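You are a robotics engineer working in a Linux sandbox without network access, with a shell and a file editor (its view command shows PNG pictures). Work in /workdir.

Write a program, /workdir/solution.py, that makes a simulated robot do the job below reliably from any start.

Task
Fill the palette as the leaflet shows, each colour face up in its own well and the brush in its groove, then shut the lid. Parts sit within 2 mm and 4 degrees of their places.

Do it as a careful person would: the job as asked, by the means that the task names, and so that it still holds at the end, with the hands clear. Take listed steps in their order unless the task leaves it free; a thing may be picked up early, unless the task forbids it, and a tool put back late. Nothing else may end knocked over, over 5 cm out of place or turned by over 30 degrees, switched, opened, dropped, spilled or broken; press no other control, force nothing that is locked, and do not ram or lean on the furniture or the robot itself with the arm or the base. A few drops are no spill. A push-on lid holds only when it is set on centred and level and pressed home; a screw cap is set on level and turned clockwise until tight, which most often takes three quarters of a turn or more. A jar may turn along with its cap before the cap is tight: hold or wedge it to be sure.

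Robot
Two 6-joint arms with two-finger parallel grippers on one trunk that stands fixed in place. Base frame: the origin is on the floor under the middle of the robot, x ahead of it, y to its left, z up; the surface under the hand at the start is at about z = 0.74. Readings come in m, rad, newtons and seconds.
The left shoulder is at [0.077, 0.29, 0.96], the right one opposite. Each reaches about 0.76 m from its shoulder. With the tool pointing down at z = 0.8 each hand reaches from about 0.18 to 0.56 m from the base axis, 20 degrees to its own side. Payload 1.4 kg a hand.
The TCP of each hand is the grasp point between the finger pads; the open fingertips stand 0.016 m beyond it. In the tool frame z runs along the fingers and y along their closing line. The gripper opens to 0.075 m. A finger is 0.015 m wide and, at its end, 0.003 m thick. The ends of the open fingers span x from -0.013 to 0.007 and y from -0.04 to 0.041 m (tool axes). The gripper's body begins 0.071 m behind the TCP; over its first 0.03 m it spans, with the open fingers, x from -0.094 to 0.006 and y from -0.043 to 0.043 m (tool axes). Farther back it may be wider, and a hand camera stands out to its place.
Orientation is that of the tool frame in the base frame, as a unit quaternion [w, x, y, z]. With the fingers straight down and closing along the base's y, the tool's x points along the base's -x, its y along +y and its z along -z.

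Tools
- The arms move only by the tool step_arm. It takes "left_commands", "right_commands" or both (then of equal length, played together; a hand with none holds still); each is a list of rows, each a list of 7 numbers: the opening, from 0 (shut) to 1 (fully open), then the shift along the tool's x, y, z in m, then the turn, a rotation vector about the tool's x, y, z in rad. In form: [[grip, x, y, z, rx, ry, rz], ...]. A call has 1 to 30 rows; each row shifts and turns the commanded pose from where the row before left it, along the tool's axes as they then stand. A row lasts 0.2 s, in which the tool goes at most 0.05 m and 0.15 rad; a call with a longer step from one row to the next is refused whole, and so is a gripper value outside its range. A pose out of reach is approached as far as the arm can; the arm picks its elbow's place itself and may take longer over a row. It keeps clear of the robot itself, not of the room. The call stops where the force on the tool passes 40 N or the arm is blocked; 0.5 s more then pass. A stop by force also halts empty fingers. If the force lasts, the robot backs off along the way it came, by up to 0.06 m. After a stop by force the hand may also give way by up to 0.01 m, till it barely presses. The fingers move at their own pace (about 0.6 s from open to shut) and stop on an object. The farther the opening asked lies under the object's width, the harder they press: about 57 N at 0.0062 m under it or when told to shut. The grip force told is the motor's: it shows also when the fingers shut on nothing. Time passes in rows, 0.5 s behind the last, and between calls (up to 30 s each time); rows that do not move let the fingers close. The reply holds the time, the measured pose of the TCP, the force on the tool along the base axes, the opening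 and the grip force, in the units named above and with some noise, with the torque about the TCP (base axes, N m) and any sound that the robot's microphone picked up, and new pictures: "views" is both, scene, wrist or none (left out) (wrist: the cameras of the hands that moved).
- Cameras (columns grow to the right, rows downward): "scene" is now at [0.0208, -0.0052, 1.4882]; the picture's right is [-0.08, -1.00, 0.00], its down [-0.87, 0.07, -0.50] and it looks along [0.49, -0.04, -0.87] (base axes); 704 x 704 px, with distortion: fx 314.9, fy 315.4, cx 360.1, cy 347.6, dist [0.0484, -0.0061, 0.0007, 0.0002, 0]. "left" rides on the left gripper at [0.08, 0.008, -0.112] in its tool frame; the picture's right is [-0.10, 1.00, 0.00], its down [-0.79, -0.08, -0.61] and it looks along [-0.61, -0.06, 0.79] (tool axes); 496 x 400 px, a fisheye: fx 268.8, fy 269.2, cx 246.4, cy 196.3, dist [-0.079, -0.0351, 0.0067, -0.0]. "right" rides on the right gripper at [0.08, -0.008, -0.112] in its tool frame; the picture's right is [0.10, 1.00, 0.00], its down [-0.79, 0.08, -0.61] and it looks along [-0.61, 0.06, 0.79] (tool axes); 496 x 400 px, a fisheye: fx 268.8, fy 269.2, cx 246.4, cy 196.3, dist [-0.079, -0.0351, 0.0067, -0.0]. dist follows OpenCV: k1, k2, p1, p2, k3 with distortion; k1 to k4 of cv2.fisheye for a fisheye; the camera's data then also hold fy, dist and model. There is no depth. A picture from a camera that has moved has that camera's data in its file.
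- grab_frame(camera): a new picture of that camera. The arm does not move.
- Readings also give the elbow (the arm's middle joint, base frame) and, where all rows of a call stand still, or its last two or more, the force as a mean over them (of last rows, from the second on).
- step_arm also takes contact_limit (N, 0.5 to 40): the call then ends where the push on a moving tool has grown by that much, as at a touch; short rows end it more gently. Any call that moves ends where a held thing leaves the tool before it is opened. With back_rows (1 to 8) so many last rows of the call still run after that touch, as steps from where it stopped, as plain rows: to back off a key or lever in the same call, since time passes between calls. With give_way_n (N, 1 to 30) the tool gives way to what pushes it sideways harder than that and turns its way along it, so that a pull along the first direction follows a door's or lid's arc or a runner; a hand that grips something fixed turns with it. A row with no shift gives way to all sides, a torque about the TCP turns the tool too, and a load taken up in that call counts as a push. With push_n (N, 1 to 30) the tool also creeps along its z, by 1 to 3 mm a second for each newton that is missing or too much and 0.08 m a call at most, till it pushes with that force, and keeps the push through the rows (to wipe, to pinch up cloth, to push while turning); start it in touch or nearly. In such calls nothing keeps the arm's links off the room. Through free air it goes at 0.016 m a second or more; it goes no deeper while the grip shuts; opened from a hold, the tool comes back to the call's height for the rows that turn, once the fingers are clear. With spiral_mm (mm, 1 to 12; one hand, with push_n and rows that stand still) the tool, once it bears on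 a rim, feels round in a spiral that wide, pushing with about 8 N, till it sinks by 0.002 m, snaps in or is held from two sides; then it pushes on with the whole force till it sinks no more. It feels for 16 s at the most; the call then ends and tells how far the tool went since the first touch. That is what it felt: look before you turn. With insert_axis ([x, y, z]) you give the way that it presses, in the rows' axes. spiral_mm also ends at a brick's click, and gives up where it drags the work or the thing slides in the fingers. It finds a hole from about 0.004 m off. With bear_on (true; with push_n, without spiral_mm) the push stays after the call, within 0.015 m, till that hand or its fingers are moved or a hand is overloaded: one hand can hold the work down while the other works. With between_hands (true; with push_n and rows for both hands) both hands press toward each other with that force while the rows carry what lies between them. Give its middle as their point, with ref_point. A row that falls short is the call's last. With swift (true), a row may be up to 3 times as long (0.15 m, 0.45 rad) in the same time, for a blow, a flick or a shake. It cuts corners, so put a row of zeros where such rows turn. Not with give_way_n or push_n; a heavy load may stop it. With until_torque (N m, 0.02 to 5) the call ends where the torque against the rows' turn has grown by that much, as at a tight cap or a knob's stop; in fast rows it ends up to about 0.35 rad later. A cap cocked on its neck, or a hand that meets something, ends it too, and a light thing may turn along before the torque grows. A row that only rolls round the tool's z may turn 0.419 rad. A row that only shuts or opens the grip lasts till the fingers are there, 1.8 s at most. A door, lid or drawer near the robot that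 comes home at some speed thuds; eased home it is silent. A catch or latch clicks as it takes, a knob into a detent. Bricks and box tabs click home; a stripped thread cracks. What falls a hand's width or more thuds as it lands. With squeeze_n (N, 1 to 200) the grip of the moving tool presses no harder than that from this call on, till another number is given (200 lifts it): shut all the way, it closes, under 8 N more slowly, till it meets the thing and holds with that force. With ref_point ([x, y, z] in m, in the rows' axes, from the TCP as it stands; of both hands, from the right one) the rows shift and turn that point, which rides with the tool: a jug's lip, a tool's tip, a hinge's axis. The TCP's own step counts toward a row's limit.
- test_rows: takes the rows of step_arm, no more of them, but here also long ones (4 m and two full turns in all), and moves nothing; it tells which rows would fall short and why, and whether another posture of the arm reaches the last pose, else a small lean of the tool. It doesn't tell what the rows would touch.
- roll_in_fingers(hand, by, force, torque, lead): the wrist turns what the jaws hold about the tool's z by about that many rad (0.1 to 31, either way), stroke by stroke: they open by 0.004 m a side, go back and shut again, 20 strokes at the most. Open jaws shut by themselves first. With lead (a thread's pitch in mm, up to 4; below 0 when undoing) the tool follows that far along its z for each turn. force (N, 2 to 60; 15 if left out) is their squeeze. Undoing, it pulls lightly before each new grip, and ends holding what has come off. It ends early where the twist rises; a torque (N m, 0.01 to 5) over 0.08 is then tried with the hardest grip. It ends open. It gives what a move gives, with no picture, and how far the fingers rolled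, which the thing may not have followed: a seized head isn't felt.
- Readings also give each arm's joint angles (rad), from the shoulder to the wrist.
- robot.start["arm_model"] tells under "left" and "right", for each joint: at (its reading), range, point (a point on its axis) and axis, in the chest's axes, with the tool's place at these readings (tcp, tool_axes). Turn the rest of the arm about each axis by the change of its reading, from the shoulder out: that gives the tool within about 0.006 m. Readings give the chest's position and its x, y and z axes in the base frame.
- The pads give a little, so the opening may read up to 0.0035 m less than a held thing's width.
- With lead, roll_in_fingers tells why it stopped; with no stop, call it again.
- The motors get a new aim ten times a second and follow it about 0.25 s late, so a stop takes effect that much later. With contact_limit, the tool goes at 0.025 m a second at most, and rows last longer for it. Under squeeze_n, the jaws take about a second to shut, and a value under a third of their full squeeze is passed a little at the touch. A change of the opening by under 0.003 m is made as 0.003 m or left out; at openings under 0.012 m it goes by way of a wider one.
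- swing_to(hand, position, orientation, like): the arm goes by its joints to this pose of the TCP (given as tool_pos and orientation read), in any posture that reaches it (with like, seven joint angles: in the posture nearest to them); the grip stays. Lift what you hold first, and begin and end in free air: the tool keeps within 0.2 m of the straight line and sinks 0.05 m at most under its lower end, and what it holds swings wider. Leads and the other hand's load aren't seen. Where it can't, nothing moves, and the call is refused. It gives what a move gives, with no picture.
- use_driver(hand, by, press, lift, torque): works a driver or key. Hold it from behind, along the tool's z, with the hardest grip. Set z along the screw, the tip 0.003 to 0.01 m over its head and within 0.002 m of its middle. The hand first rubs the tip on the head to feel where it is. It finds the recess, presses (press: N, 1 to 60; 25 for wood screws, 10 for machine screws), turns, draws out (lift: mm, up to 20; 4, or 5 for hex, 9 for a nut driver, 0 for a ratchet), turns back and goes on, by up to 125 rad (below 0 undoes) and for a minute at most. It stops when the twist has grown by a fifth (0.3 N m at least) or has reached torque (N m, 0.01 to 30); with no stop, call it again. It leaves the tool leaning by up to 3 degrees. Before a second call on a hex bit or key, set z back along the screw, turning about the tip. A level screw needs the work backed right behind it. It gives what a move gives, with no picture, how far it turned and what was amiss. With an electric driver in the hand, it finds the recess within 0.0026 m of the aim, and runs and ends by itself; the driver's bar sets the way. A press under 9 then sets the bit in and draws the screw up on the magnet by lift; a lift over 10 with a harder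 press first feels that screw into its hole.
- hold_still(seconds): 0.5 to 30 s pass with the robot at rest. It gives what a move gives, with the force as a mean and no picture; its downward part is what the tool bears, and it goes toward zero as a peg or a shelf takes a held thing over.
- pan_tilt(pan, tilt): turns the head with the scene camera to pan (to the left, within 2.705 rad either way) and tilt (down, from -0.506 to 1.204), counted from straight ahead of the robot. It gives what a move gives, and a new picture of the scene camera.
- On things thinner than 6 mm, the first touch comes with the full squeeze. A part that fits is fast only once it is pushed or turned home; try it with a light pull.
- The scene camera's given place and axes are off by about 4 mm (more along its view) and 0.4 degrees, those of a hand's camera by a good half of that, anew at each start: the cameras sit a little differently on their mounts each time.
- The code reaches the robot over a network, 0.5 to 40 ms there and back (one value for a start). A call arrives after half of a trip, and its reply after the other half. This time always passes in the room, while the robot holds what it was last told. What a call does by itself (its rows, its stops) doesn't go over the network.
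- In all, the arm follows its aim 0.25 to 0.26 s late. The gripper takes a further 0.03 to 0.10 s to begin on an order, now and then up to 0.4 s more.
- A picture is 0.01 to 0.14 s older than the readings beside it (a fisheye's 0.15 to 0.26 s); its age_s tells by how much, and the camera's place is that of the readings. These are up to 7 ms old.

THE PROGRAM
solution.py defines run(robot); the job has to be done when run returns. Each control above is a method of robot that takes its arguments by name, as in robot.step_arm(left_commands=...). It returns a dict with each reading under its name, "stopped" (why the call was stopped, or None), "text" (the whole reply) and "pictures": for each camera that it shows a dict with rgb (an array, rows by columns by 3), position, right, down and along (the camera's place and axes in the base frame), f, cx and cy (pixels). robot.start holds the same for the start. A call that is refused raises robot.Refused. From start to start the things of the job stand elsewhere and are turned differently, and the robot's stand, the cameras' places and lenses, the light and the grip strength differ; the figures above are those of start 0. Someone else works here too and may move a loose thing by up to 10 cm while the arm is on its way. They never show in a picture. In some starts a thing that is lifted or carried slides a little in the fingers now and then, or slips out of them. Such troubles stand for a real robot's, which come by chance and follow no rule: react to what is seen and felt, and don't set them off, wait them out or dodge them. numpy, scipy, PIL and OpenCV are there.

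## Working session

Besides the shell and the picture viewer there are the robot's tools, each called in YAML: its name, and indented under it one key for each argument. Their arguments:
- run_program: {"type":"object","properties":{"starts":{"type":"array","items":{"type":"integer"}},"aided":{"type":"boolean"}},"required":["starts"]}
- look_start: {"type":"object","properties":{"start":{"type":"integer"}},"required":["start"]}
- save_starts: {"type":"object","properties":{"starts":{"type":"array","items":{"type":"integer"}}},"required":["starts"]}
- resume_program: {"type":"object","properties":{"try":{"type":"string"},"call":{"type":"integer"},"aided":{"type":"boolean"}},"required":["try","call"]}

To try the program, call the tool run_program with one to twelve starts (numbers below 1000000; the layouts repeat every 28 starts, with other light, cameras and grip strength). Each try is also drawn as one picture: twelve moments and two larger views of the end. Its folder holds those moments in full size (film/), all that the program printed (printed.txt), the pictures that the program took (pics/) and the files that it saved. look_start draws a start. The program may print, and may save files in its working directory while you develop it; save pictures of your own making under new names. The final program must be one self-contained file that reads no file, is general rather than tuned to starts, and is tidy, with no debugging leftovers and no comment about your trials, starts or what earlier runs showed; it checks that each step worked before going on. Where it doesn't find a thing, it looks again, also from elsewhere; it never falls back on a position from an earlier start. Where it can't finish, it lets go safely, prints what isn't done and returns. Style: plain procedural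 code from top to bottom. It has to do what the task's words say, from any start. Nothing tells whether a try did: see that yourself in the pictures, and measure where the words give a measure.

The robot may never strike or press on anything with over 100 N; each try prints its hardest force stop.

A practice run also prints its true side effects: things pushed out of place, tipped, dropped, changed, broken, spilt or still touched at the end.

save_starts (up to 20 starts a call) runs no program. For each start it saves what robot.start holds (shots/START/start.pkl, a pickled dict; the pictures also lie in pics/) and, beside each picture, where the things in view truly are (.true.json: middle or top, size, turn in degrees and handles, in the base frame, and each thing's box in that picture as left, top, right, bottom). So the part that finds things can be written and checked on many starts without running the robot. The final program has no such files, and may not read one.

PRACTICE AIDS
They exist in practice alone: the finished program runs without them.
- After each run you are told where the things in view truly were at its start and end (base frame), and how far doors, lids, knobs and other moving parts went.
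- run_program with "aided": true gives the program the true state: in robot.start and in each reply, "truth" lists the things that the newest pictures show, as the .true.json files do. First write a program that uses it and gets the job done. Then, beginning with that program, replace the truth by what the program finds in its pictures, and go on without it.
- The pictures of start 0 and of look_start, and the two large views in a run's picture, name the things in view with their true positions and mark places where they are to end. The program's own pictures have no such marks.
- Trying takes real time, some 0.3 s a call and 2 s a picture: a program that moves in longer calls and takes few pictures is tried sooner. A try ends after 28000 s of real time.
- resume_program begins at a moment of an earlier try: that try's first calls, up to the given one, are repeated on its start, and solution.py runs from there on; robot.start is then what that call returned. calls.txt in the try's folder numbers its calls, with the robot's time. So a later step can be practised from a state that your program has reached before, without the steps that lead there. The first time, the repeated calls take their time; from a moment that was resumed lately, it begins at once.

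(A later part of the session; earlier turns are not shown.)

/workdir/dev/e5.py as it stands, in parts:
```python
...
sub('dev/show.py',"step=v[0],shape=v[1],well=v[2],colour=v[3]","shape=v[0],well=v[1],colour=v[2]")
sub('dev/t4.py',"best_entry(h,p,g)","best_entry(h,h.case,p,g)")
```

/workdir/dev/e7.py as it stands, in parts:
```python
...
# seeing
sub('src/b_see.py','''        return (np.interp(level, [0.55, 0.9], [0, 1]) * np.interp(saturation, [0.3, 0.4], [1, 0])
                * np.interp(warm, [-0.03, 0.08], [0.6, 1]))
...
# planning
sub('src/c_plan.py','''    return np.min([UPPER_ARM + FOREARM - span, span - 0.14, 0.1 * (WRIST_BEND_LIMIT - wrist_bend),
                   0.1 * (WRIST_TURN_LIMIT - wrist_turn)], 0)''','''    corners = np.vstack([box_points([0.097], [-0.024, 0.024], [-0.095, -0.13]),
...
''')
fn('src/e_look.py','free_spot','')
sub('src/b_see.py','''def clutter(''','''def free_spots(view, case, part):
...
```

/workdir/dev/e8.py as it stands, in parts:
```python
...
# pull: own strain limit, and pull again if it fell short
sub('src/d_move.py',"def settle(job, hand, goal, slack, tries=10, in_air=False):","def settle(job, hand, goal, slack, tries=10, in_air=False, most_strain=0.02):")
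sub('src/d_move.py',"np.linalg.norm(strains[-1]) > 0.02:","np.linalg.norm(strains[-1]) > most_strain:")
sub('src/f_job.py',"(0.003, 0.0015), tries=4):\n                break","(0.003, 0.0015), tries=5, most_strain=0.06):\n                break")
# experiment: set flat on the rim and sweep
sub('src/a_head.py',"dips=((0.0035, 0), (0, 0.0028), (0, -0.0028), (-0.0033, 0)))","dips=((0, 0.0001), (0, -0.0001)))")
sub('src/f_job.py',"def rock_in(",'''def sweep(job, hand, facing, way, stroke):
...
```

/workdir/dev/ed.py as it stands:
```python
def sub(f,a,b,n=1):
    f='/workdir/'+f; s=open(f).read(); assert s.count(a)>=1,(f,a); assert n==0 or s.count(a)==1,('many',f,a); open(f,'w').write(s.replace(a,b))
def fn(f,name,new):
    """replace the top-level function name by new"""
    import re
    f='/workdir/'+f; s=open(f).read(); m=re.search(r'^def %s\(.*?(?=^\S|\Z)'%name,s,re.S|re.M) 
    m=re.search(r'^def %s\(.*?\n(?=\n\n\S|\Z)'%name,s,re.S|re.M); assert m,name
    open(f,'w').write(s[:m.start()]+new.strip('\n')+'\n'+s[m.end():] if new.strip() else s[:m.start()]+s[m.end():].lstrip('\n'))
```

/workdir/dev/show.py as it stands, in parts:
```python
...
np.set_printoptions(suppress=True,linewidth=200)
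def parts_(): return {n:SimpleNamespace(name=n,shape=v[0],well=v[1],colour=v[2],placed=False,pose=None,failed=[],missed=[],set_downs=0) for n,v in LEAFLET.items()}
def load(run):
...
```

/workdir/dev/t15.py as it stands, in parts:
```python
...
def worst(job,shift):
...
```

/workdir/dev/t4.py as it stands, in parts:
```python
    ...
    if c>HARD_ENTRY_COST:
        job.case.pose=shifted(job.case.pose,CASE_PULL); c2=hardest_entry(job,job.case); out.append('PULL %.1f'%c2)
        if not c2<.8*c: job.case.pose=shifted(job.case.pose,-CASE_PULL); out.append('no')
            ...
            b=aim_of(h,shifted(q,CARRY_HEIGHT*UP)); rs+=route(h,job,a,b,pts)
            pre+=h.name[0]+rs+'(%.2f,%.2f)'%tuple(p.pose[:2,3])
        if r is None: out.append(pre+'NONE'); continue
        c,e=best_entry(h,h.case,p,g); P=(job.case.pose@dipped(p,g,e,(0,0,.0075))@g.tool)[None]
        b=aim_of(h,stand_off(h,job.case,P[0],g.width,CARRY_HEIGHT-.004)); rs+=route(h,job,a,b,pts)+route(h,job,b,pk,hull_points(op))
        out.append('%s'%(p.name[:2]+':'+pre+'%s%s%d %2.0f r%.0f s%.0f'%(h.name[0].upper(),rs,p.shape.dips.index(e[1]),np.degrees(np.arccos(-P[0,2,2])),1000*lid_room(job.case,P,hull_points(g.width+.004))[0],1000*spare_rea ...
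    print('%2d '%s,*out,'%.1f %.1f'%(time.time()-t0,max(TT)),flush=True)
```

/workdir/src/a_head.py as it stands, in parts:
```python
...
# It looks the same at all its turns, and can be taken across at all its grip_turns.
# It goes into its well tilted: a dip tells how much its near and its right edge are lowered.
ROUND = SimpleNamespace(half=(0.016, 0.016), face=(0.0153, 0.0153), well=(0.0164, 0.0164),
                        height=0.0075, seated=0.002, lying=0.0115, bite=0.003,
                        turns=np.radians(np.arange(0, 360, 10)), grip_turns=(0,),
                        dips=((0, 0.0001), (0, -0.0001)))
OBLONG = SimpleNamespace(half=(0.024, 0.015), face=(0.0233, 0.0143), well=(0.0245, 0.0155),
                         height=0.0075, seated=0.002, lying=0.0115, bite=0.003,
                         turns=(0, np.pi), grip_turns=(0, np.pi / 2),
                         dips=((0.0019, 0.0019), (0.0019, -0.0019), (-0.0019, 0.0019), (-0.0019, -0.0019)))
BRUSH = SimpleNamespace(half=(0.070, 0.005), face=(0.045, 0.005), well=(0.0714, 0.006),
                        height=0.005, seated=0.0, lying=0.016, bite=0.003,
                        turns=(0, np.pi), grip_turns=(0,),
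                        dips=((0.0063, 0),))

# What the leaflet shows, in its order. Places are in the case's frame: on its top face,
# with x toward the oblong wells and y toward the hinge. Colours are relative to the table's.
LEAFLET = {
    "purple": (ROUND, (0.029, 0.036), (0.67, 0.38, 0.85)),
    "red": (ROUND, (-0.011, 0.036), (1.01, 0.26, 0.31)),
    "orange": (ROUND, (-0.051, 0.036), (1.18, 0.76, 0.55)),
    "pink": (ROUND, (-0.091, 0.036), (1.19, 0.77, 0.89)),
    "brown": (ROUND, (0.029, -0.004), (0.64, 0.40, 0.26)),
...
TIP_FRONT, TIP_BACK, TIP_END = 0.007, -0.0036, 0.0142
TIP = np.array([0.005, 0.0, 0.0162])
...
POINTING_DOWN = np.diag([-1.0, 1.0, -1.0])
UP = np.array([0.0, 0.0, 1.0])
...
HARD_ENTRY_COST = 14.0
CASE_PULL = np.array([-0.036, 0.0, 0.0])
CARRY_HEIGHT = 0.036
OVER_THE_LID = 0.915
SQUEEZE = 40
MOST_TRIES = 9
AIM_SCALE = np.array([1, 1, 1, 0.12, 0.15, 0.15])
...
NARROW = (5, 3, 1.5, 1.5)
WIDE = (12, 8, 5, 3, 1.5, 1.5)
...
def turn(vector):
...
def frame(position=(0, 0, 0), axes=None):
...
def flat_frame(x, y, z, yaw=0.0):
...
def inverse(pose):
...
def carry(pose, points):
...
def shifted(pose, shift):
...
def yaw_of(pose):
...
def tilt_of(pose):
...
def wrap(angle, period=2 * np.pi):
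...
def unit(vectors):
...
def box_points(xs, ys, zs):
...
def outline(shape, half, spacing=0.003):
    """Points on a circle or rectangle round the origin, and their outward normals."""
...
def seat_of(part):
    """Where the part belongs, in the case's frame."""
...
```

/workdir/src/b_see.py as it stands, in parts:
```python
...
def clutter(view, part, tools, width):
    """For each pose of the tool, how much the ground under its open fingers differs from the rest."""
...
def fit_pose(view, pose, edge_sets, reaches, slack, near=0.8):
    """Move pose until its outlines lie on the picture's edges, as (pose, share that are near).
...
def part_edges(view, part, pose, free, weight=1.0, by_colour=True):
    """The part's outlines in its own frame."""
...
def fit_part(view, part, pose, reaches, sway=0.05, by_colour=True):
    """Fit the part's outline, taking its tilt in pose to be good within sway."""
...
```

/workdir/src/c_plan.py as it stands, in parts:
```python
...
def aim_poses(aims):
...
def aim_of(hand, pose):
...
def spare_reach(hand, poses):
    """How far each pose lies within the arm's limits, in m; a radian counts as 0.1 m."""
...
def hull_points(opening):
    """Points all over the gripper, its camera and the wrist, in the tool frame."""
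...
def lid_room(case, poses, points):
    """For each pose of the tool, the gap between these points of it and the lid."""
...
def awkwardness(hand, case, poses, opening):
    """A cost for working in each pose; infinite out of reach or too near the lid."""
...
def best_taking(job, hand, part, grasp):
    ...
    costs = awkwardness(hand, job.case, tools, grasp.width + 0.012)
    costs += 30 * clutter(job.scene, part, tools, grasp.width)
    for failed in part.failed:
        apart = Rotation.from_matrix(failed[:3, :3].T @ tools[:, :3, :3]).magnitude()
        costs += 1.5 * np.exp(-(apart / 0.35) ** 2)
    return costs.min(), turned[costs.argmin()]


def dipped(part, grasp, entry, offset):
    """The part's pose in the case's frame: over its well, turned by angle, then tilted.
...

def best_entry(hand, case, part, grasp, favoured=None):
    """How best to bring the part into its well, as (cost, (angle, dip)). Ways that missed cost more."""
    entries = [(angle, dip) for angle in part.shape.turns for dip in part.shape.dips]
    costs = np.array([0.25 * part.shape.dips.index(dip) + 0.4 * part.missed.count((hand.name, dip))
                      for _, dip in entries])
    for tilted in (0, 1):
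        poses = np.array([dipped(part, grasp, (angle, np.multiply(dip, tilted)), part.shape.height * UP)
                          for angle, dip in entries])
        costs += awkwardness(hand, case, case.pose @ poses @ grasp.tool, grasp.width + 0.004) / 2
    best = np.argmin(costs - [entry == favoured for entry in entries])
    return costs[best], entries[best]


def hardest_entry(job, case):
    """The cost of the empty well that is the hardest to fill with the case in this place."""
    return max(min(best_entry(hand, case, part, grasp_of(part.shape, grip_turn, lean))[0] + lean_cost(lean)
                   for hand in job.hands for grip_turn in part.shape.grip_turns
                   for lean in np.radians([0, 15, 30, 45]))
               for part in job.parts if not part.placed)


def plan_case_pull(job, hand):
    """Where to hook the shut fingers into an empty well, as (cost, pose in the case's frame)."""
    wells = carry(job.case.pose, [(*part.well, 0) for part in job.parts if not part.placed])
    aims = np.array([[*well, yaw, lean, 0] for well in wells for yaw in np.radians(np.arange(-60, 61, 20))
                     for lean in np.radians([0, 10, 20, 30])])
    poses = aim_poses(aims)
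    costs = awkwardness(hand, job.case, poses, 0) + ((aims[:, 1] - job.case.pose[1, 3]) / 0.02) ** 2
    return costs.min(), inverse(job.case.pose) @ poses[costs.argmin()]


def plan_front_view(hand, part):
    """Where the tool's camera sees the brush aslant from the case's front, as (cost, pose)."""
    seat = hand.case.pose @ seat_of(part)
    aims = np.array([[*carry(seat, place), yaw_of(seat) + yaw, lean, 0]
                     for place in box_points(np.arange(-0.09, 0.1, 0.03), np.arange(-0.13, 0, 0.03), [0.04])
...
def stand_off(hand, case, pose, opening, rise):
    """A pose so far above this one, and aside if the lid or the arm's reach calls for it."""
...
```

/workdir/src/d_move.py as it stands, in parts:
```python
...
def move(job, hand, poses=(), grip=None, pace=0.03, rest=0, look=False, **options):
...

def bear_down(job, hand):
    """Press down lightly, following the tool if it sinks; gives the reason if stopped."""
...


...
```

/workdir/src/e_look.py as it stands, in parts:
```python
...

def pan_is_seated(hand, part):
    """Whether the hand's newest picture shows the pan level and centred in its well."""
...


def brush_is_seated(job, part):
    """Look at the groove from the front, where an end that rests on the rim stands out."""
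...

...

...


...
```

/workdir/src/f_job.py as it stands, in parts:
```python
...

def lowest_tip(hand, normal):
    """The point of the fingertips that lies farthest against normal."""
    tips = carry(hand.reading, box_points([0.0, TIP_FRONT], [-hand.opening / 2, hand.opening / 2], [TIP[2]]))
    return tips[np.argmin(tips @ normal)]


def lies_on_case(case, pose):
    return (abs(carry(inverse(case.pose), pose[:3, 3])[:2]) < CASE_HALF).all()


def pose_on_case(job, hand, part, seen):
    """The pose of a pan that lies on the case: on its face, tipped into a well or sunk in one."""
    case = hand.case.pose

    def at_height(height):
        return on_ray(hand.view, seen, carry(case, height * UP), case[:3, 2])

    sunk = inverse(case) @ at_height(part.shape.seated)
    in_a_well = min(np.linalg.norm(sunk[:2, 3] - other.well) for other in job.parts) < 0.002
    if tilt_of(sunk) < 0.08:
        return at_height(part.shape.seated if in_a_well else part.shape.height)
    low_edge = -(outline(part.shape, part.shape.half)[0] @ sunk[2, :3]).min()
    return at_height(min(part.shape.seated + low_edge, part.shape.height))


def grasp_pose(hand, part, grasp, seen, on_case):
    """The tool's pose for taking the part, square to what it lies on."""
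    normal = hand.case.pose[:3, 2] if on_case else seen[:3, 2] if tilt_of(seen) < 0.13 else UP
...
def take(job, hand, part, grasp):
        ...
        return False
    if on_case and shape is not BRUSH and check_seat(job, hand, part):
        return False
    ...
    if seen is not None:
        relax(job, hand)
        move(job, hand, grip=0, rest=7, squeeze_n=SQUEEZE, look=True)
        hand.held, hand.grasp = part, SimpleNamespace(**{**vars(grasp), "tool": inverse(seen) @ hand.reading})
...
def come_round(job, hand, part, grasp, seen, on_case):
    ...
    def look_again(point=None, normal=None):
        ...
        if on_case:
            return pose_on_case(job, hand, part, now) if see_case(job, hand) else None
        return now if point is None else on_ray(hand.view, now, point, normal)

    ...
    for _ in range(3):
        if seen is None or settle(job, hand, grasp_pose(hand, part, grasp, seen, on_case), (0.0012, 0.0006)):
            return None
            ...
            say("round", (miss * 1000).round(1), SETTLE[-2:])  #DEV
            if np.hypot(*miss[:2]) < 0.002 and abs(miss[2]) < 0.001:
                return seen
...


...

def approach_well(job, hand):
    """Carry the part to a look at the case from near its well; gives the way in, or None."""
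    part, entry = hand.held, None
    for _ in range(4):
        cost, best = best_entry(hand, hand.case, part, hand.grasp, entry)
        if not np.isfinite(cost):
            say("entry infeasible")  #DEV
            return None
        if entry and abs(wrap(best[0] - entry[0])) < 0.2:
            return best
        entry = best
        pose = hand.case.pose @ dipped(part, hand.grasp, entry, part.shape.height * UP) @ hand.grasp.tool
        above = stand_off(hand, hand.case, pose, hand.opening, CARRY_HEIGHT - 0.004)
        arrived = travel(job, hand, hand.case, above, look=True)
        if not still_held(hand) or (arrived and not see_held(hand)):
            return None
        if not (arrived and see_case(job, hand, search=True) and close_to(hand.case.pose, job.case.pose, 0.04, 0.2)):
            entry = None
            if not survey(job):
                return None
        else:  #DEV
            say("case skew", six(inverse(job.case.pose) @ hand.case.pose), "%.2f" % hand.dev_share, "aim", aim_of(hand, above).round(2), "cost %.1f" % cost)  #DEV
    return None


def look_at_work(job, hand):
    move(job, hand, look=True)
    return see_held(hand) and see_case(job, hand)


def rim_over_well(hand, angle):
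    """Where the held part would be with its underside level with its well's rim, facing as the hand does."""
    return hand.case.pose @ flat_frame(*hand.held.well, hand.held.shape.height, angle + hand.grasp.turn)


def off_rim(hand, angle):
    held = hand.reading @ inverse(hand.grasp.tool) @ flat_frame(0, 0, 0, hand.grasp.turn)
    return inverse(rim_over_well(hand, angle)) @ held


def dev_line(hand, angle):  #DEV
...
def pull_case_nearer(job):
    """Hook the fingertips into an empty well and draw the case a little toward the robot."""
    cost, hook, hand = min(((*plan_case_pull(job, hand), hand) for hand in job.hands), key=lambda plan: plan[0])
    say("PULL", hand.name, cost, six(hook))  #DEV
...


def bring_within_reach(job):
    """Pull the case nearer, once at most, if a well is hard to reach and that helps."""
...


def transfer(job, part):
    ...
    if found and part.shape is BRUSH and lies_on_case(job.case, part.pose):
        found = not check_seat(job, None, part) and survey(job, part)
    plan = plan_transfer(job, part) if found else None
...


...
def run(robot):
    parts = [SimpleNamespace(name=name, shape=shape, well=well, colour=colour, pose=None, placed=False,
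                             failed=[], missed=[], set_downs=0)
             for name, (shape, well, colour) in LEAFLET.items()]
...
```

View /workdir/view/a.png

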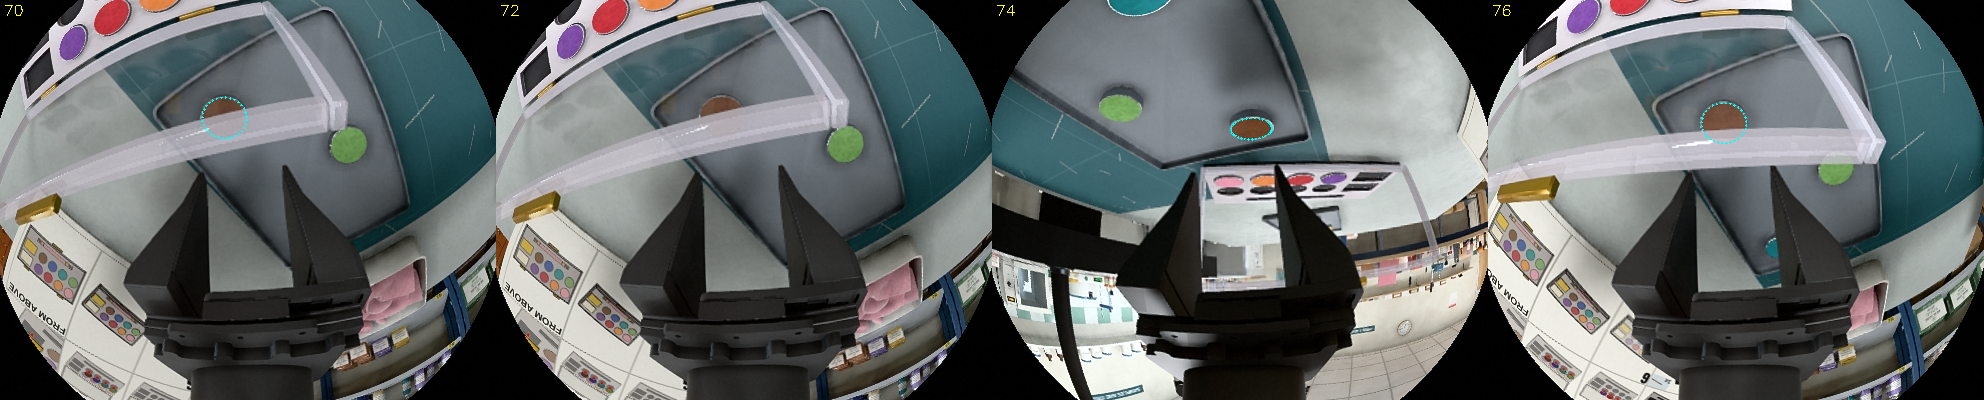

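```bash
cd /workdir && cat > dev/e9.py <<'E'
import sys; sys.path.insert(0,'dev')
from ed import *
import re
A,B,C,D,E_,F='src/a_head.py','src/b_see.py','src/c_plan.py','src/d_move.py','src/e_look.py','src/f_job.py'
s=open(A).read()
a=s.index("# It goes into its well tilted"); b=s.index("# What the leaflet shows")
s=s[:a]+'''ROUND = SimpleNamespace(half=(0.016, 0.016), face=(0.0153, 0.0153), well=(0.0164, 0.0164),
                        height=0.0075, seated=0.002, lying=0.0115, bite=0.004,
                        turns=np.radians(np.arange(0, 360, 10)), grip_turns=(0,))
OBLONG = SimpleNamespace(half=(0.024, 0.015), face=(0.0233, 0.0143), well=(0.0245, 0.0155),
                         height=0.0075, seated=0.002, lying=0.0115, bite=0.004,
                         turns=np.radians([0, 180]), grip_turns=(0, np.pi / 2))
BRUSH = SimpleNamespace(half=(0.070, 0.005), face=(0.045, 0.005), well=(0.0714, 0.006),
                        height=0.005, seated=0.0, lying=0.016, bite=0.003,
                        turns=np.radians([0, 180]), grip_turns=(0,))

'''+s[b:]
s=s.replace("CARRY_HEIGHT = 0.036\n","CARRY_HEIGHT = 0.036\nASIDE = 0.004\nPUSH_HEIGHT = 0.0035\n")
s=s.replace("CASE_PULL = np.array([-0.036, 0.0, 0.0])","CASE_PULL = np.array([-0.04, 0.0, 0.0])\nWALL_OPENING = 0.022")
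open(A,'w').write(s)

fn(C,'dipped','''def laid_on_rim(part, angle, offset=(0, 0, 0)):
    """The part's pose in the case's frame when it lies level with its well's rim."""
    return shifted(flat_frame(*part.well, part.shape.height, angle), offset)
''')
fn(C,'best_entry','''def best_entry(hand, case, part, grasp, favoured=None):
    """How best to bring the part to its well, as (cost, the angle by which it is turned there)."""
    angles = part.shape.turns
    tools = np.array([case.pose @ laid_on_rim(part, angle) @ grasp.tool for angle in angles])
    costs = np.mean([awkwardness(hand, case, tools @ frame((0, aside, 0)), grasp.width + 0.005)
                     for aside in (-ASIDE, ASIDE)], 0)
    best = np.argmin(costs - (angles == favoured))
    return costs[best], angles[best]


def plan_push(hand, case, part, way, short):
    """How the shut fingertips push a part that is so short of its well along way.

    Gives the cost, and the pose in the case's frame at which they would touch the seated part.
    """
    askew, leans, rolls = box_points(np.radians(np.arange(0, 360, 15)), np.radians(np.arange(0, 46, 5)), [0]).T
    poses = aim_poses(np.c_[np.zeros((len(askew), 3)), np.arctan2(way[1], way[0]) + askew, leans, rolls])
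    ends = box_points(np.linspace(TIP_BACK, TIP_FRONT, 8), [-0.0025, 0.0025], TIP[2] - np.array([0, 0.002, 0.004]))
    for pose in poses:
        points = carry(pose, ends)
        points = points[points[:, 2] < points[:, 2].min() + 0.005]
        leading = points[points @ way > (points @ way).max() - 0.001].mean(0)
        pose[:3, 3] += np.r_[part.well - way[:2] * part.shape.half - leading[:2], PUSH_HEIGHT - points[:, 2].min()]
    costs = np.mean([awkwardness(hand, case, case.pose @ shifted(poses, -back * way), 0)
                     for back in (0, short + 0.004)], 0)
    # A finger's flat side pushes best, its edge less well and its corner worst.
    costs += np.cos(askew) ** 2 + 1.5 * np.sin(2 * askew) ** 2
    return costs.min(), poses[costs.argmin()]
''')
sub(C,'''    costs += 30 * clutter(job.scene, part, tools, grasp.width)
''','''    costs += 30 * clutter(job.scene, part, tools, grasp.width)
    sight = np.linspace(hand.mount[:3, 3], TIP, 20)
    costs += 400 * np.maximum(0.02 - lid_room(job.case, shifted(tools, 0.02 * UP), sight), 0)
''')
fn(C,'plan_case_pull','''def plan_case_pull(job, hand):
    """Where to pinch a wall beside an empty well, as (cost, pose in the case's frame)."""
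    wells = np.array([part.well for part in job.parts if part.shape is ROUND and not part.placed])
    walls = [(np.array([x, -0.0535]), np.array([0, 1]), 1.0) for x in (-0.05, 0, 0.05)]
    walls += [((a + b) / 2, b - a, 0.0) for a in wells for b in wells if 0 < np.linalg.norm(b - a) < 0.045]
    poses = aim_poses([[*middle, -0.003, np.arctan2(across[1], across[0]) + yaw, lean, 0] for middle, across, _ in walls
                       for yaw in (-np.pi / 2, np.pi / 2) for lean in np.radians([0, 10, 20, 30])])
    costs = np.repeat([cost for *_, cost in walls], 8)
    for shift in (np.zeros(3), CASE_PULL):
        case = SimpleNamespace(pose=shifted(job.case.pose, shift), lid=job.case.lid)
        costs = costs + awkwardness(hand, case, case.pose @ poses, WALL_OPENING)
    costs += (((job.case.pose @ poses)[:, 1, 3] - job.case.pose[1, 3]) / 0.04) ** 2
    return costs.min(), poses[costs.argmin()]
''')

fn(D,'bear_down','''def lowest_tip(hand, normal):
    """The point of the fingertips that lies farthest against normal."""
    tips = carry(hand.reading, box_points([0.0, TIP_FRONT], [-hand.opening / 2, hand.opening / 2], [TIP[2]]))
    return tips[np.argmin(tips @ normal)]


def sweep(job, hand, end, way):
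    """Move the fingertips just over the case's face along way, up to end or till they are held back.

    The joints stick and jump, so they go in small steps, and slowly while their height is wrong.
    """
    case = hand.case.pose
    axes, goal = case[:3, :3], carry(end, TIP)
    hand.dev_seq = []  #DEV
    for _ in range(24):
        off = carry(inverse(case) @ hand.reading, TIP) - goal
        off[2] = carry(inverse(case), lowest_tip(hand, axes[:, 2]))[2] - PUSH_HEIGHT
        pull = strain_of(hand) @ axes
        hand.dev_seq.append("(%.1f %.1f %.1f|%.0f %.0f %.0f)" % (*np.array([off, pull]).dot(np.c_[way, np.cross(UP, way), UP]).ravel() * 1000,))  #DEV
        if off @ way > 0 or (off + pull) @ way > 0.007:
            break
        step = np.clip(pull - 0.7 * off, -0.007, 0.007) - pull
        step += ((0.002 if abs(off[2]) < 0.0018 else 0.0006) - step @ way) * way
        if move(job, hand, [shifted(hand.command, axes @ step)]):
            break
    move(job, hand, [shifted(hand.command, -(0.004 + strain_of(hand) @ axes @ way) * axes @ way)])
''')
fn(F,'lowest_tip','')
sub(F,"        relax(job, hand)\n        move(job, hand, grip=0,","        move(job, hand, grip=0,")
sub(F,"abs(miss[2]) < 0.001:","abs(miss[2]) < 0.0013:")
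sub(F,"(0.0012, 0.0006))","(0.0012, 0.0009))")

s=open(F).read()
a=s.index("def approach_well("); b=s.index("def bring_within_reach(")
s=s[:a]+'''def approach_well(job, hand):
    """Carry the part to a look at the case from near its well; gives its angle there, or None."""
    part, angle = hand.held, None
    for _ in range(4):
        cost, best = best_entry(hand, hand.case, part, hand.grasp, angle)
        if not np.isfinite(cost):
            say("entry infeasible")  #DEV
            return None
        if angle is not None and abs(wrap(best - angle)) < 0.2:
            return best
        angle = best
        pose = hand.case.pose @ laid_on_rim(part, angle) @ hand.grasp.tool
        above = stand_off(hand, hand.case, pose, hand.opening, CARRY_HEIGHT - 0.004)
        arrived = travel(job, hand, hand.case, above, look=True)
        if not still_held(hand) or (arrived and not see_held(hand)):
            return None
        if not (arrived and case_is_near(job, hand)):
            angle = None
            if not survey(job):
                return None
        else:  #DEV
            say("case skew", six(inverse(job.case.pose) @ hand.case.pose), "%.2f" % hand.dev_share, "aim", aim_of(hand, above).round(2), "cost %.1f" % cost)  #DEV
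    return None


def ways_home(hand, angle):
    """Along which ways, in the case's frame, a finger and then the shut tips are to push the held part home.

    A way that is not needed is zero.
    """
    part = hand.held
    forward, left, _ = turn(UP * (angle + hand.grasp.turn)).T
    sideways = left * np.copysign(part.shape is not BRUSH, left[1])
    if part.shape is ROUND:
        return sideways, np.zeros(3)
    return sideways, min(forward, -forward, key=lambda way: plan_push(hand, hand.case, part, way, ASIDE)[0] - way[1])


def dev_off(hand, angle):  #DEV
    tip = carry(inverse(hand.case.pose), lowest_tip(hand, hand.case.pose[:3, 2]))[2]  #DEV
    return six(inverse(hand.case.pose @ laid_on_rim(hand.held, 0)) @ hand.reading @ inverse(hand.grasp.tool) @ flat_frame(0, 0, 0, -angle)) + " tip %.1f range %.1f share %.2f room %.0f" % (tip * 1000, hand.dev_range, hand.dev_share, 1000 * lid_room(hand.case, hand.reading[None], hull_points(hand.opening))[0])  #DEV
def lay_on_rim(job, hand, angle, offset):
    """Lower the held part onto its well's rim, so far off its middle; tells whether that worked."""
    def goal(gap):
        return hand.case.pose @ laid_on_rim(hand.held, angle, offset + gap * UP) @ hand.grasp.tool

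    for gap, slack in [(0.01, (0.002, 0.002))] + [(0.004, (0.001, 0.0015))] * 3:
        if settle(job, hand, goal(gap), slack, in_air=True):
            return False
        move(job, hand, look=True)
        if not (see_held(hand) and see_case(job, hand)):
            return False
        if gap < 0.005 and np.linalg.norm(carry(goal(gap), TIP)[:2] - carry(hand.reading, TIP)[:2]) < 0.0015:
            break
    return not settle(job, hand, goal(0.001), (0.001, 0.001), tries=6)


def lower_fingers(job, hand, pose, opening):
    """Bring the fingers down to this pose in the case's frame, looking on the way; tells whether they got there."""
    above = stand_off(hand, hand.case, hand.case.pose @ pose, opening, CARRY_HEIGHT)
    if not (travel(job, hand, hand.case, above, grip=opening, look=True) and case_is_near(job, hand)):
        return False
    for rise in (0.014, 0.008):
        before = hand.case.pose
        if settle(job, hand, shifted(before @ pose, rise * UP), (0.002, 0.002), in_air=True):
            return False
        move(job, hand, look=True)
        if not (see_case(job, hand) and close_to(hand.case.pose, before, 0.008, 0.05)):
            return False
    return not settle(job, hand, hand.case.pose @ pose, (0.002, 0.001), tries=6)


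def push_home(job, hand, part, way, short):
    """Push a part that lies so short of its well along way with the shut fingertips."""
    cost, pose = plan_push(hand, hand.case, part, way, short)
    say("push", part.name, way.round(1), "%.1f cost %.1f" % (short * 1000, cost), aim_of(hand, hand.case.pose @ pose).round(2), "askew %.0f" % np.degrees(wrap(yaw_of(pose @ frame(axes=POINTING_DOWN)) - np.arctan2(way[1], way[0]))))  #DEV
    if not np.isfinite(cost):
        return
    if lower_fingers(job, hand, shifted(pose, -(short + 0.004) * way), 0):
        sweep(job, hand, shifted(pose, 0.0025 * way), way)
        move(job, hand, look=True)  #DEV
        say("pushed", " ".join(hand.dev_seq), dev_truth(part))  #DEV
    back_off(job, hand, hand.case)


def work_in(job, hand, part, way):
    """Push the part, which the hand has just left at its well, till it is seen to be seated."""
    lookout, opening, short = inverse(hand.case.pose) @ hand.command, hand.grip, ASIDE
    part.placed = True
    for _ in range(4):
        if way.any():
            push_home(job, hand, part, way, short)
            if part.shape is not BRUSH:
                travel(job, hand, hand.case, hand.case.pose @ lookout, grip=opening, look=True)
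        off = off_seat(job, hand, part)
        if off is None or np.linalg.norm(off[:2, 3]) > 0.015:
            break
        if is_seated(part, off):
            return
        way, short = way_to_seat(part, off)
    part.placed = False


def insert(job, hand):
    """Put the held part into its well.

    The arm cannot hit a well that is so tight. So the part is laid on the rim, a little aside,
    and pushed across: it tips into the well, whose wall then guides it home.
    """
    part = hand.held
    for _ in range(3):
        angle = approach_well(job, hand)
        if angle is None:
            return
        sideways, lengthways = ways_home(hand, angle)
        if lay_on_rim(job, hand, angle, -ASIDE * (sideways + lengthways)):
            say("laid", sideways.round(1), lengthways.round(1), dev_off(hand, angle), SETTLE[-3:])  #DEV
            move(job, hand, grip=hand.grasp.width + 0.005, rest=3)
            hand.held, part.pose = None, job.case.pose @ seat_of(part)
            move(job, hand, look=True)  #DEV
            say("released", dev_truth(part))  #DEV
            if sideways.any():
                end = laid_on_rim(part, angle, 0.005 * sideways - ASIDE * lengthways) @ hand.grasp.tool
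                sweep(job, hand, end, sideways)
                move(job, hand, look=True)  #DEV
                say("swept", " ".join(hand.dev_seq), dev_truth(part))  #DEV
            back_off(job, hand, hand.case, look=True)
            work_in(job, hand, part, lengthways)
            return
        back_off(job, hand, hand.case)
        if not still_held(hand):
            return


def pull_case_nearer(job):
    """Pinch a wall of the case and draw it a little toward the robot."""
    cost, pinch, hand = min(((*plan_case_pull(job, hand), hand) for hand in job.hands), key=lambda plan: plan[0])
    say("PULL", hand.name, cost, six(pinch))  #DEV
    if not np.isfinite(cost):
        return
    if lower_fingers(job, hand, pinch, WALL_OPENING):
        move(job, hand, grip=0, rest=7, squeeze_n=SQUEEZE)
        start = hand.reading
        say("pinched", hand.opening)  #DEV
        for _ in range(30 if hand.opening > 0.003 else 0):
            job.pulled = True
            gone = hand.reading[:3, 3] - start[:3, 3]
            say("  ", (gone * 1000).round(1), (strain_of(hand) * 1000).round(), hand.opening, hand.force)  #DEV
            if gone @ unit(CASE_PULL) > np.linalg.norm(CASE_PULL) or hand.opening < 0.003:
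                break
            step = 0.004 * unit(CASE_PULL) - np.clip(0.5 * (gone[2] - 0.001), -0.002, 0.002) * UP
            if move(job, hand, [shifted(hand.command, step)]):
                break
        relax(job, hand, 0.8)
        move(job, hand, grip=WALL_OPENING, rest=3)
        job.case = hand.case = SimpleNamespace(
            pose=shifted(job.case.pose, (hand.reading - start)[:3, 3] * [1, 1, 0]), lid=job.case.lid)
    back_off(job, hand, hand.case)


'''+s[b:]
open(F,'w').write(s)
sub(F,"failed=[], missed=[], set_downs=0)","failed=[], set_downs=0)")
sub(F,"        found = not check_seat(job, None, part) and survey(job, part)","        found = not check_seat(job, None, part) and survey(job, part)")

sub(E_,"def pan_is_seated(",'''def case_is_near(job, hand):
    """Whether the hand's newest picture shows the case about where the head camera last saw it."""
    return see_case(job, hand, search=True) and close_to(hand.case.pose, job.case.pose, 0.04, 0.2)


def pan_is_seated(''')
fn(E_,'pan_is_seated','''def pan_off_seat(hand, part):
    """The pan's pose relative to its seat as the hand's newest picture shows it, or None."""
    seat = hand.case.pose @ seat_of(part)
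    seen, share = max((fit_part(hand.view, part, seat, reaches, 0.2) for reaches in (NARROW[1:], NARROW, WIDE)),
                      key=lambda fit: fit[1])
    dev_note("part", pose=seen, name=part.name, share=share)  #DEV
    free = inverse(seat) @ seen
    off = inverse(seat) @ on_ray(hand.view, seen, seat[:3, 3], seat[:3, 2])
    say("seated?", part.name, "%.2f" % share, six(free), "pinned", (off[:2, 3] * 1000).round(2), dev_truth(part))  #DEV
    if share < 0.7:
        return None
    if tilt_of(off) < LEVEL and np.hypot(*off[:2, 3]) < CENTRED and free[2, 3] < 0.004:
        return off
    return inverse(seat) @ pose_on_case(hand, part, seen, sunk=False)
''')
fn(E_,'brush_is_seated','''def brush_off_seat(job, part):
    """The brush's pose relative to its seat, or None.

    It is seen from the front, where an end that rests on the rim stands out as if turned.
    """
    _, pose, hand = min(((*plan_front_view(hand, part), hand) for hand in job.hands), key=lambda plan: plan[0])
    park(job, *(other for other in job.hands if other is not hand))
    if not (travel(job, hand, hand.case, pose, look=True) and case_is_near(job, hand)):
        return None
    view, seat = hand.view, hand.case.pose @ seat_of(part)

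    def back_and_ends(pose):
        back, _, *ends = part_edges(view, part, pose, view.free)
        return [back, *ends]

    seen, share = fit_pose(view, seat, back_and_ends, WIDE, (0.02, 0.02, 1e-5, 1e-4, 1e-4, 0.3))
    dev_note("part", pose=seen, name=part.name, share=share)  #DEV
    say("seated? brush %.2f" % share, six(inverse(seat) @ seen), "eye", (carry(inverse(seat), view.camera[:3, 3]) * 1000).round(), "%.2f" % hand.dev_share, dev_truth(part))  #DEV
    return inverse(seat) @ seen if share > 0.7 else None
''')
fn(E_,'check_seat','''def off_seat(job, hand, part):
    """The pose, relative to its seat, of a part that the hand has just left or come to; or None."""
    if part.shape is BRUSH:
        return brush_off_seat(job, part)
    return pan_off_seat(hand, part) if see_case(job, hand) else None


def is_seated(part, off):
    if part.shape is BRUSH:
        handle = np.outer([-1, 1], [part.shape.face[0], 0, 0])
        return abs(carry(off, handle) - handle)[:, :2].max() < 0.003
    return tilt_of(off) < LEVEL and np.hypot(*off[:2, 3]) < CENTRED and off[2, 3] < 0.001


def way_to_seat(part, off):
    """Along which way in the case's frame the part is best pushed, and how short it is of its seat."""
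    way = unit((off[:3, 2] if tilt_of(off) > LEVEL else -off[:3, 3]) * [1, 1, 0])
    if part.shape is not ROUND:
        axis = 0 if part.shape is BRUSH else abs(way).argmax()
        way = np.eye(3)[axis] * np.copysign(1, way[axis])
    return way, max(-off[:3, 3] @ way, ASIDE)


def check_seat(job, hand, part):
    """Look whether the part sits in its well already."""
    part.placed = True
    off = off_seat(job, hand, part)
    part.placed = off is not None and is_seated(part, off)
    return part.placed
''')
fn(F,'pose_on_case','')
sub(E_,"def pan_off_seat(",'''def pose_on_case(hand, part, seen, sunk=True):
    """The pose of a pan that lies on the case: on its face, tipped into a well or, if it may be, sunk in one."""
    case = hand.case.pose

    def at_height(height):
        return on_ray(hand.view, seen, carry(case, height * UP), case[:3, 2])

    low = inverse(case) @ at_height(part.shape.seated)
    if tilt_of(low) < LEVEL:
        in_a_well = min(np.linalg.norm(low[:2, 3] - well) for _, well, _ in LEAFLET.values()) < CENTRED
        return at_height(part.shape.seated if sunk and in_a_well else part.shape.height)
    low_edge = -(outline(part.shape, part.shape.half)[0] @ low[2, :3]).min()
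    return at_height(min(part.shape.seated + low_edge, part.shape.height))


def pan_off_seat(''')
sub(F,"pose_on_case(job, hand, part, now)","pose_on_case(hand, part, now)")
sub(A,"PUSH_HEIGHT = 0.0035\n","PUSH_HEIGHT = 0.0035\nLEVEL, CENTRED = 0.07, 0.0025\n")
E
python dev/e9.py && python build.py && sed -i 's/,missed=\[\]//' dev/show.py && grep -n "let_go\|relax(" src/*.py | cut -c1-120
```

```text
1730 lines
src/d_move.py:109:def relax(job, hand, share=0.5):
src/f_job.py:81:        relax(job, hand, 1.0)
src/f_job.py:101:def let_go(job, hand, case):
src/f_job.py:102:    relax(job, hand)
src/f_job.py:121:        let_go(job, hand, job.case)
src/f_job.py:277:        relax(job, hand, 0.8)
```

```bash
cd /workdir && python - <<'E'
import sys; sys.path.insert(0,'dev')
from ed import *
sub('dev/t4.py',"P=(job.case.pose@dipped(p,g,e,(0,0,.0075))@g.tool)[None]","""P=(job.case.pose@laid_on_rim(p,e)@g.tool)[None]
        h.held,h.grasp=p,g; sw,lw=ways_home(h,e); push=''
        if lw.any():
            pc,pp=plan_push(h,h.case,p,lw,ASIDE); am=aim_of(h,h.case.pose@pp); push=' P%.1f a%.0f l%.0f'%(pc,np.degrees(wrap(am[3]-yaw_of(h.case.pose)-np.arctan2(lw[1],lw[0]))),np.degrees(am[4]))""")
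sub('dev/t4.py',"'%s%s%d %2.0f r%.0f s%.0f'%(h.name[0].upper(),rs,p.shape.dips.index(e[1]),","'%s%s %2.0f r%.0f s%.0f'%(h.name[0].upper(),rs.replace('-',''),")
sub('dev/t4.py',"1000*spare_reach(h,P)[0])))","1000*spare_reach(h,P)[0])+push))")
sub('dev/t4.py',"pre+=h.name[0]+rs+'(%.2f,%.2f)'%tuple(p.pose[:2,3])","pre+=h.name[0]+rs.replace('-','')+'>'")
sub('dev/t4.py',"        job.case.pose=shifted(job.case.pose,CASE_PULL); c2","        out.append(str([round(plan_case_pull(job,h)[0],1) for h in job.hands])); job.case.pose=shifted(job.case.pose,CASE_PULL); c2")
E
(python dev/t4.py "range(14)" > /tmp/t4a.txt 2>&1 &  python dev/t4.py "range(14,28)" > /tmp/t4b.txt 2>&1; wait); cat /tmp/t4a.txt /tmp/t4b.txt | grep -v purple; rm -f dev.txt
```

```text
 0   4.4 pu:l>R 30 r22 s93 re:L 30 r22 s37 or:R  5 r9 s37 pi:L  5 r12 s59 br:l>R  0 r48 s48 bl:R  5 r44 s41 te:L  5 r46 s51 gr:L  0 r46 s62 ye:R 15 r46 s37 P0.5 a90 l15 cr:R 30 r22 s73 P1.4 a-75 l20 br:R  0 r82 s66 P0.0 a90 l-0 4.5 0.4
 1   4.0 pu:L 30 r22 s37 re:L 30 r22 s66 or:R 30 r22 s53 pi:L  5 r12 s30 br:L 20 r38 s41 bl:R  0 r36 s32 te:L  0 r36 s46 gr:L  0 r46 s51 ye:R  5 r47 s65 P0.5 a-90 l15 cr:R 10 r8 s38 P2.3 a-90 l30 br:R  0 r82 s45 P0.0 a-90 l-0 2.5 0.1
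 2  21.7 [np.float64(1.2), np.float64(1.2)] PULL 9.4 pu:l^>L^ 10 r6 s49 re:L^ 10 r6 s76 or:R  5 r8 s49 pi:L^  5 r12 s60 br:l^>L  5 r34 s32 bl:R 15 r45 s69 te:L^  0 r46 s57 gr:L^  5 r44 s58 ye:R 25 r44 s35 P0.9 a90 l20 cr:R 35 r23 s25 P1.7 a-75 l25 br:R  5 r82 s51 P0.0 a90 l-0 12.8 2.0
 3   inf [np.float64(1.0), np.float64(2.3)] PULL 5.2 pu:L^  5 r10 s50 re:L^ 10 r6 s93 or:R 30 r22 s45 pi:L^  5 r12 s69 br:L^ 10 r46 s72 bl:R 20 r38 s29 te:L^ 10 r46 s89 gr:L^  0 r46 s79 ye:r>L 10 r47 s33 P1.0 a0 l5 cr:r>L  5 r9 s41 P4.2 a45 l-0 br:R 20 r80 s30 P0.0 a90 l-0 18.2 4.0
 4   5.9 pu:R 30 r22 s56 re:l>R 30 r22 s44 or:R 30 r22 s30 pi:L 30 r19 s25 br:l>R 20 r39 s50 bl:R 20 r39 s39 te:L 30 r45 s38 gr:L 25 r38 s40 ye:R 15 r28 s38 P0.0 a-90 l-0 cr:R 30 r22 s66 P2.0 a0 l25 br:R  5 r79 s31 P0.2 a-90 l10 2.9 0.0
 5   4.4 pu:R 30 r22 s71 re:L 30 r22 s29 or:R  5 r10 s37 pi:l>R  5 r10 s38 br:L 25 r38 s43 bl:R^  0 r46 s66 te:l>R  0 r46 s40 gr:L 25 r38 s36 ye:R 15 r28 s75 P0.0 a90 l-0 cr:R^  5 r10 s31 P0.3 a90 l-0 br:R  5 r79 s57 P0.0 a90 l-0 5.9 1.0
 6   4.0 pu:L 30 r22 s98 re:L 30 r22 s123 or:r>L 30 r22 s132 pi:L  5 r12 s46 br:L  5 r43 s41 bl:R 20 r32 s31 te:L  0 r46 s68 gr:L  0 r46 s76 ye:R 15 r28 s54 P0.0 a90 l5 cr:R 30 r22 s80 P1.2 a90 l20 br:R 15 r81 s40 P0.0 a-90 l5 2.9 0.1
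 7   4.0 pu:L 30 r22 s26 re:L 30 r22 s55 or:R 30 r22 s41 pi:L  5 r12 s39 br:L 20 r31 s31 bl:R 15 r33 s37 te:L  5 r34 s42 gr:L  0 r39 s48 ye:R  5 r47 s52 P0.5 a-90 l15 cr:R 30 r22 s107 P0.4 a90 l5 br:R  5 r82 s45 P0.0 a-90 l-0 2.4 0.0
 8  17.2 [np.float64(1.5), np.float64(1.2)] PULL 4.9 pu:L^  5 r10 s42 re:L^  5 r10 s64 or:R  5 r8 s32 pi:L^  5 r12 s71 br:L^ 10 r46 s48 bl:R  5 r42 s42 te:L^  5 r46 s81 gr:L^  0 r46 s78 ye:R 20 r39 s28 P0.6 a-90 l20 cr:R 30 r22 s33 P1.8 a-75 l25 br:R  0 r82 s46 P0.0 a90 l-0 11.6 2.0
 9  10.9 pu:R 30 r22 s66 re:l>R 30 r16 s41 or:R 25 r8 s32 pi:l>R 35 r9 s34 br:l>R 10 r39 s51 bl:R  5 r24 s26 te:l>R 25 r38 s38 gr:R 35 r48 s40 ye:R 15 r28 s75 P0.0 a90 l-0 cr:R 30 r22 s76 P0.3 a90 l-0 br:R 15 r81 s52 P0.0 a90 l-0 4.1 0.2
10   inf [np.float64(1.1), np.float64(1.2)] PULL 17.4 pu:L^  0 r7 s32 re:L^  5 r10 s50 or:R 30 r22 s113 pi:L^  5 r12 s61 br:L^ 10 r39 s35 bl:R  5 r42 s36 te:L^  0 r46 s60 gr:L^  0 r46 s71 ye:R 25 r44 s28 P1.2 a75 l20 cr:r>L^ 20 r5 s33 P1.0 a-90 l20 br:R  5 r82 s42 P0.0 a90 l-0 12.8 1.7
11  19.6 [np.float64(1.4), np.float64(4.9)] PULL 16.7 no pu:L 30 r8 s47 re:L 30 r16 s37 or:r>L  5 r10 s26 pi:L  5 r12 s47 br:L 25 r43 s35 bl:r>L 20 r45 s50 te:L 10 r46 s45 gr:L  0 r46 s40 ye:r>L 35 r42 s25 P3.0 a0 l30 cr:R 45 r25 s16 P6.9 a-15 l40 br:r>L 20 r80 s48 P0.0 a-90 l-0 4.3 0.1
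12  17.2 [np.float64(2.1), np.float64(1.3)] PULL 6.0 pu:l>R 30 r22 s59 re:L^ 10 r6 s35 or:R 30 r22 s103 pi:L  5 r12 s52 br:L 35 r47 s78 bl:R  0 r36 s38 te:L  5 r46 s41 gr:L^  0 r46 s58 ye:R 25 r50 s36 P1.0 a-90 l25 cr:R 30 r22 s24 P2.1 a-75 l30 br:R  5 r82 s51 P0.0 a90 l-0 6.0 1.0
13  23.3 [np.float64(6.1), np.float64(3.9)] PULL 19.7 no pu:R 30 r9 s66 re:l>R 30 r9 s32 or:R 35 r8 s15 pi:l>R 45 r8 s15 br:l>R 25 r38 s39 bl:R 30 r36 s26 te:l>R 40 r27 s32 gr:R 45 r23 s16 ye:R 15 r46 s40 P1.2 a0 l10 cr:R 10 r8 s41 P4.2 a60 l5 br:r>R 35 r77 s26 P1.7 a0 l20 6.4 0.5
14   4.1 pu:L 30 r22 s68 re:L 30 r22 s79 or:R 30 r22 s37 pi:L 30 r22 s93 br:L 15 r33 s34 bl:R  0 r25 s30 te:L  0 r46 s42 gr:L  0 r46 s48 ye:R  0 r47 s69 P0.5 a-90 l15 cr:R 30 r22 s115 P0.3 a90 l-0 br:R  5 r82 s52 P0.0 a-90 l-0 3.2 0.2
15   5.0 pu:R  5 r10 s74 re:l>R  5 r10 s71 or:R^  5 r10 s62 pi:l>R  5 r9 s42 br:l>R  0 r46 s74 bl:R^  5 r44 s44 te:l>R  5 r46 s48 gr:l>R 15 r46 s52 ye:R^  5 r47 s101 P0.9 a-75 l15 cr:R^  5 r9 s102 P3.2 a-75 l30 br:R^ 25 r79 s137 P0.0 a90 l-0 9.3 1.3
16   6.6 pu:L^  5 r10 s50 re:L^  5 r10 s61 or:R 30 r22 s93 pi:L^  5 r12 s70 br:L^  0 r31 s37 bl:R 15 r45 s46 te:L^  0 r46 s71 gr:L^  0 r46 s79 ye:r>L 15 r46 s43 P1.2 a0 l10 cr:r>L 10 r8 s47 P4.6 a45 l-0 br:R 10 r81 s39 P0.0 a90 l-0 18.3 3.9
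17   7.5 pu:l>R  5 r10 s56 re:l>R  5 r10 s30 or:R^ 20 r5 s43 pi:l>R 25 r8 s45 br:l>R  0 r46 s37 bl:r>R 10 r39 s42 te:l>R 20 r46 s43 gr:l>R 25 r38 s36 ye:R  5 r44 s55 P1.0 a0 l-0 cr:R  5 r10 s70 P0.3 a90 l-0 br:R 25 r79 s88 P0.0 a90 l-0 8.4 1.0
18   7.5 pu:R 30 r22 s72 re:L 30 r22 s31 or:R 30 r16 s38 pi:L 35 r23 s35 br:L 20 r39 s30 bl:R^ 10 r39 s48 te:L 25 r35 s39 gr:L 25 r38 s33 ye:R  5 r44 s57 P0.5 a-90 l15 cr:R  0 r9 s68 P2.8 a-90 l30 br:R 25 r79 s127 P0.0 a90 l-0 3.7 0.5
19   4.3 pu:L 30 r22 s71 re:L 30 r22 s65 or:r>L 30 r22 s55 pi:L 30 r22 s43 br:L  5 r47 s33 bl:r>L  5 r43 s27 te:L 20 r39 s50 gr:L 20 r39 s37 ye:R 15 r28 s68 P0.0 a90 l5 cr:R  5 r10 s30 P0.3 a90 l5 br:R 20 r80 s33 P0.0 a90 l-0 3.3 0.1
20   4.0 pu:L 30 r22 s73 re:L 30 r22 s97 or:R 30 r22 s80 pi:L  5 r12 s31 br:L  5 r34 s34 bl:R  5 r48 s43 te:L  0 r46 s52 gr:L  0 r46 s64 ye:R 15 r28 s108 P0.0 a90 l-0 cr:R 30 r22 s138 P0.3 a90 l-0 br:R  0 r82 s65 P0.0 a-90 l-0 2.9 0.2
21  21.3 [np.float64(1.6), np.float64(1.6)] PULL 17.1 no pu:L 25 r8 s49 re:L 30 r16 s33 or:R 30 r22 s32 pi:L  5 r12 s52 br:L 25 r43 s42 bl:R 25 r35 s36 te:L  5 r46 s37 gr:L  0 r46 s54 ye:r>L 35 r42 s38 P2.6 a0 l25 cr:R 45 r25 s13 P6.4 a-45 l40 br:R 25 r79 s30 P0.3 a90 l15 4.9 0.3
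22  19.1 [np.float64(1.8), np.float64(1.2)] PULL 8.2 pu:L^ 25 r8 s68 re:L^ 10 r6 s48 or:R  5 r8 s36 pi:L^  5 r12 s52 br:L^ 20 r40 s39 bl:R  5 r42 s37 te:L^  5 r46 s47 gr:L^  0 r46 s60 ye:R 25 r50 s26 P1.0 a-90 l25 cr:R 35 r23 s31 P2.1 a-75 l30 br:R  5 r82 s49 P0.0 a90 l-0 9.5 1.2
23   4.2 pu:l>R 30 r22 s98 re:L 30 r22 s49 or:R 30 r22 s89 pi:L  5 r12 s61 br:l>R  0 r46 s50 bl:R  5 r46 s45 te:L  0 r36 s37 gr:L  5 r44 s40 ye:R  0 r47 s43 P0.5 a90 l15 cr:R 30 r22 s96 P0.6 a90 l-0 br:R  0 r82 s51 P0.0 a-90 l-0 3.4 0.2
24  17.3 [np.float64(1.1), np.float64(1.2)] PULL 6.1 pu:L^  5 r10 s58 re:L^  5 r10 s70 or:R 30 r22 s103 pi:L^  5 r12 s77 br:L^  5 r46 s51 bl:R  0 r36 s38 te:L^  0 r46 s74 gr:L^  0 r46 s84 ye:R 25 r50 s36 P1.0 a-90 l25 cr:R 30 r22 s24 P2.1 a-75 l30 br:R  5 r82 s51 P0.0 a90 l-0 13.2 2.0
25   4.6 pu:R 30 r22 s37 re:l>R 30 r22 s38 or:R 30 r22 s35 pi:L 30 r22 s62 br:l>R 20 r39 s31 bl:R 20 r39 s32 te:L 20 r46 s42 gr:L 10 r44 s35 ye:r>R 25 r50 s47 P1.6 a0 l20 cr:R 30 r22 s30 P2.3 a-0 l25 br:R  5 r82 s27 P0.3 a-90 l15 3.3 0.1
26   9.4 pu:R 30 r22 s79 re:l>R 30 r22 s55 or:R 30 r22 s29 pi:l>R 35 r20 s29 br:l>R  5 r34 s43 bl:R 20 r39 s49 te:l>R 20 r31 s31 gr:l>R 25 r34 s30 ye:R 20 r45 s81 P0.5 a-90 l15 cr:R 30 r22 s107 P0.4 a90 l5 br:R  5 r82 s35 P0.0 a-90 l-0 3.6 0.0
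27   4.8 pu:L^  5 r10 s56 re:L^  5 r10 s69 or:R  5 r8 s35 pi:L^  5 r12 s76 br:L^  5 r46 s45 bl:R  0 r48 s41 te:L^  0 r46 s72 gr:L^  0 r46 s83 ye:R 20 r39 s31 P0.6 a-90 l20 cr:R 30 r22 s36 P1.7 a-75 l25 br:R  0 r82 s49 P0.0 a90 l-0 11.8 1.7
```

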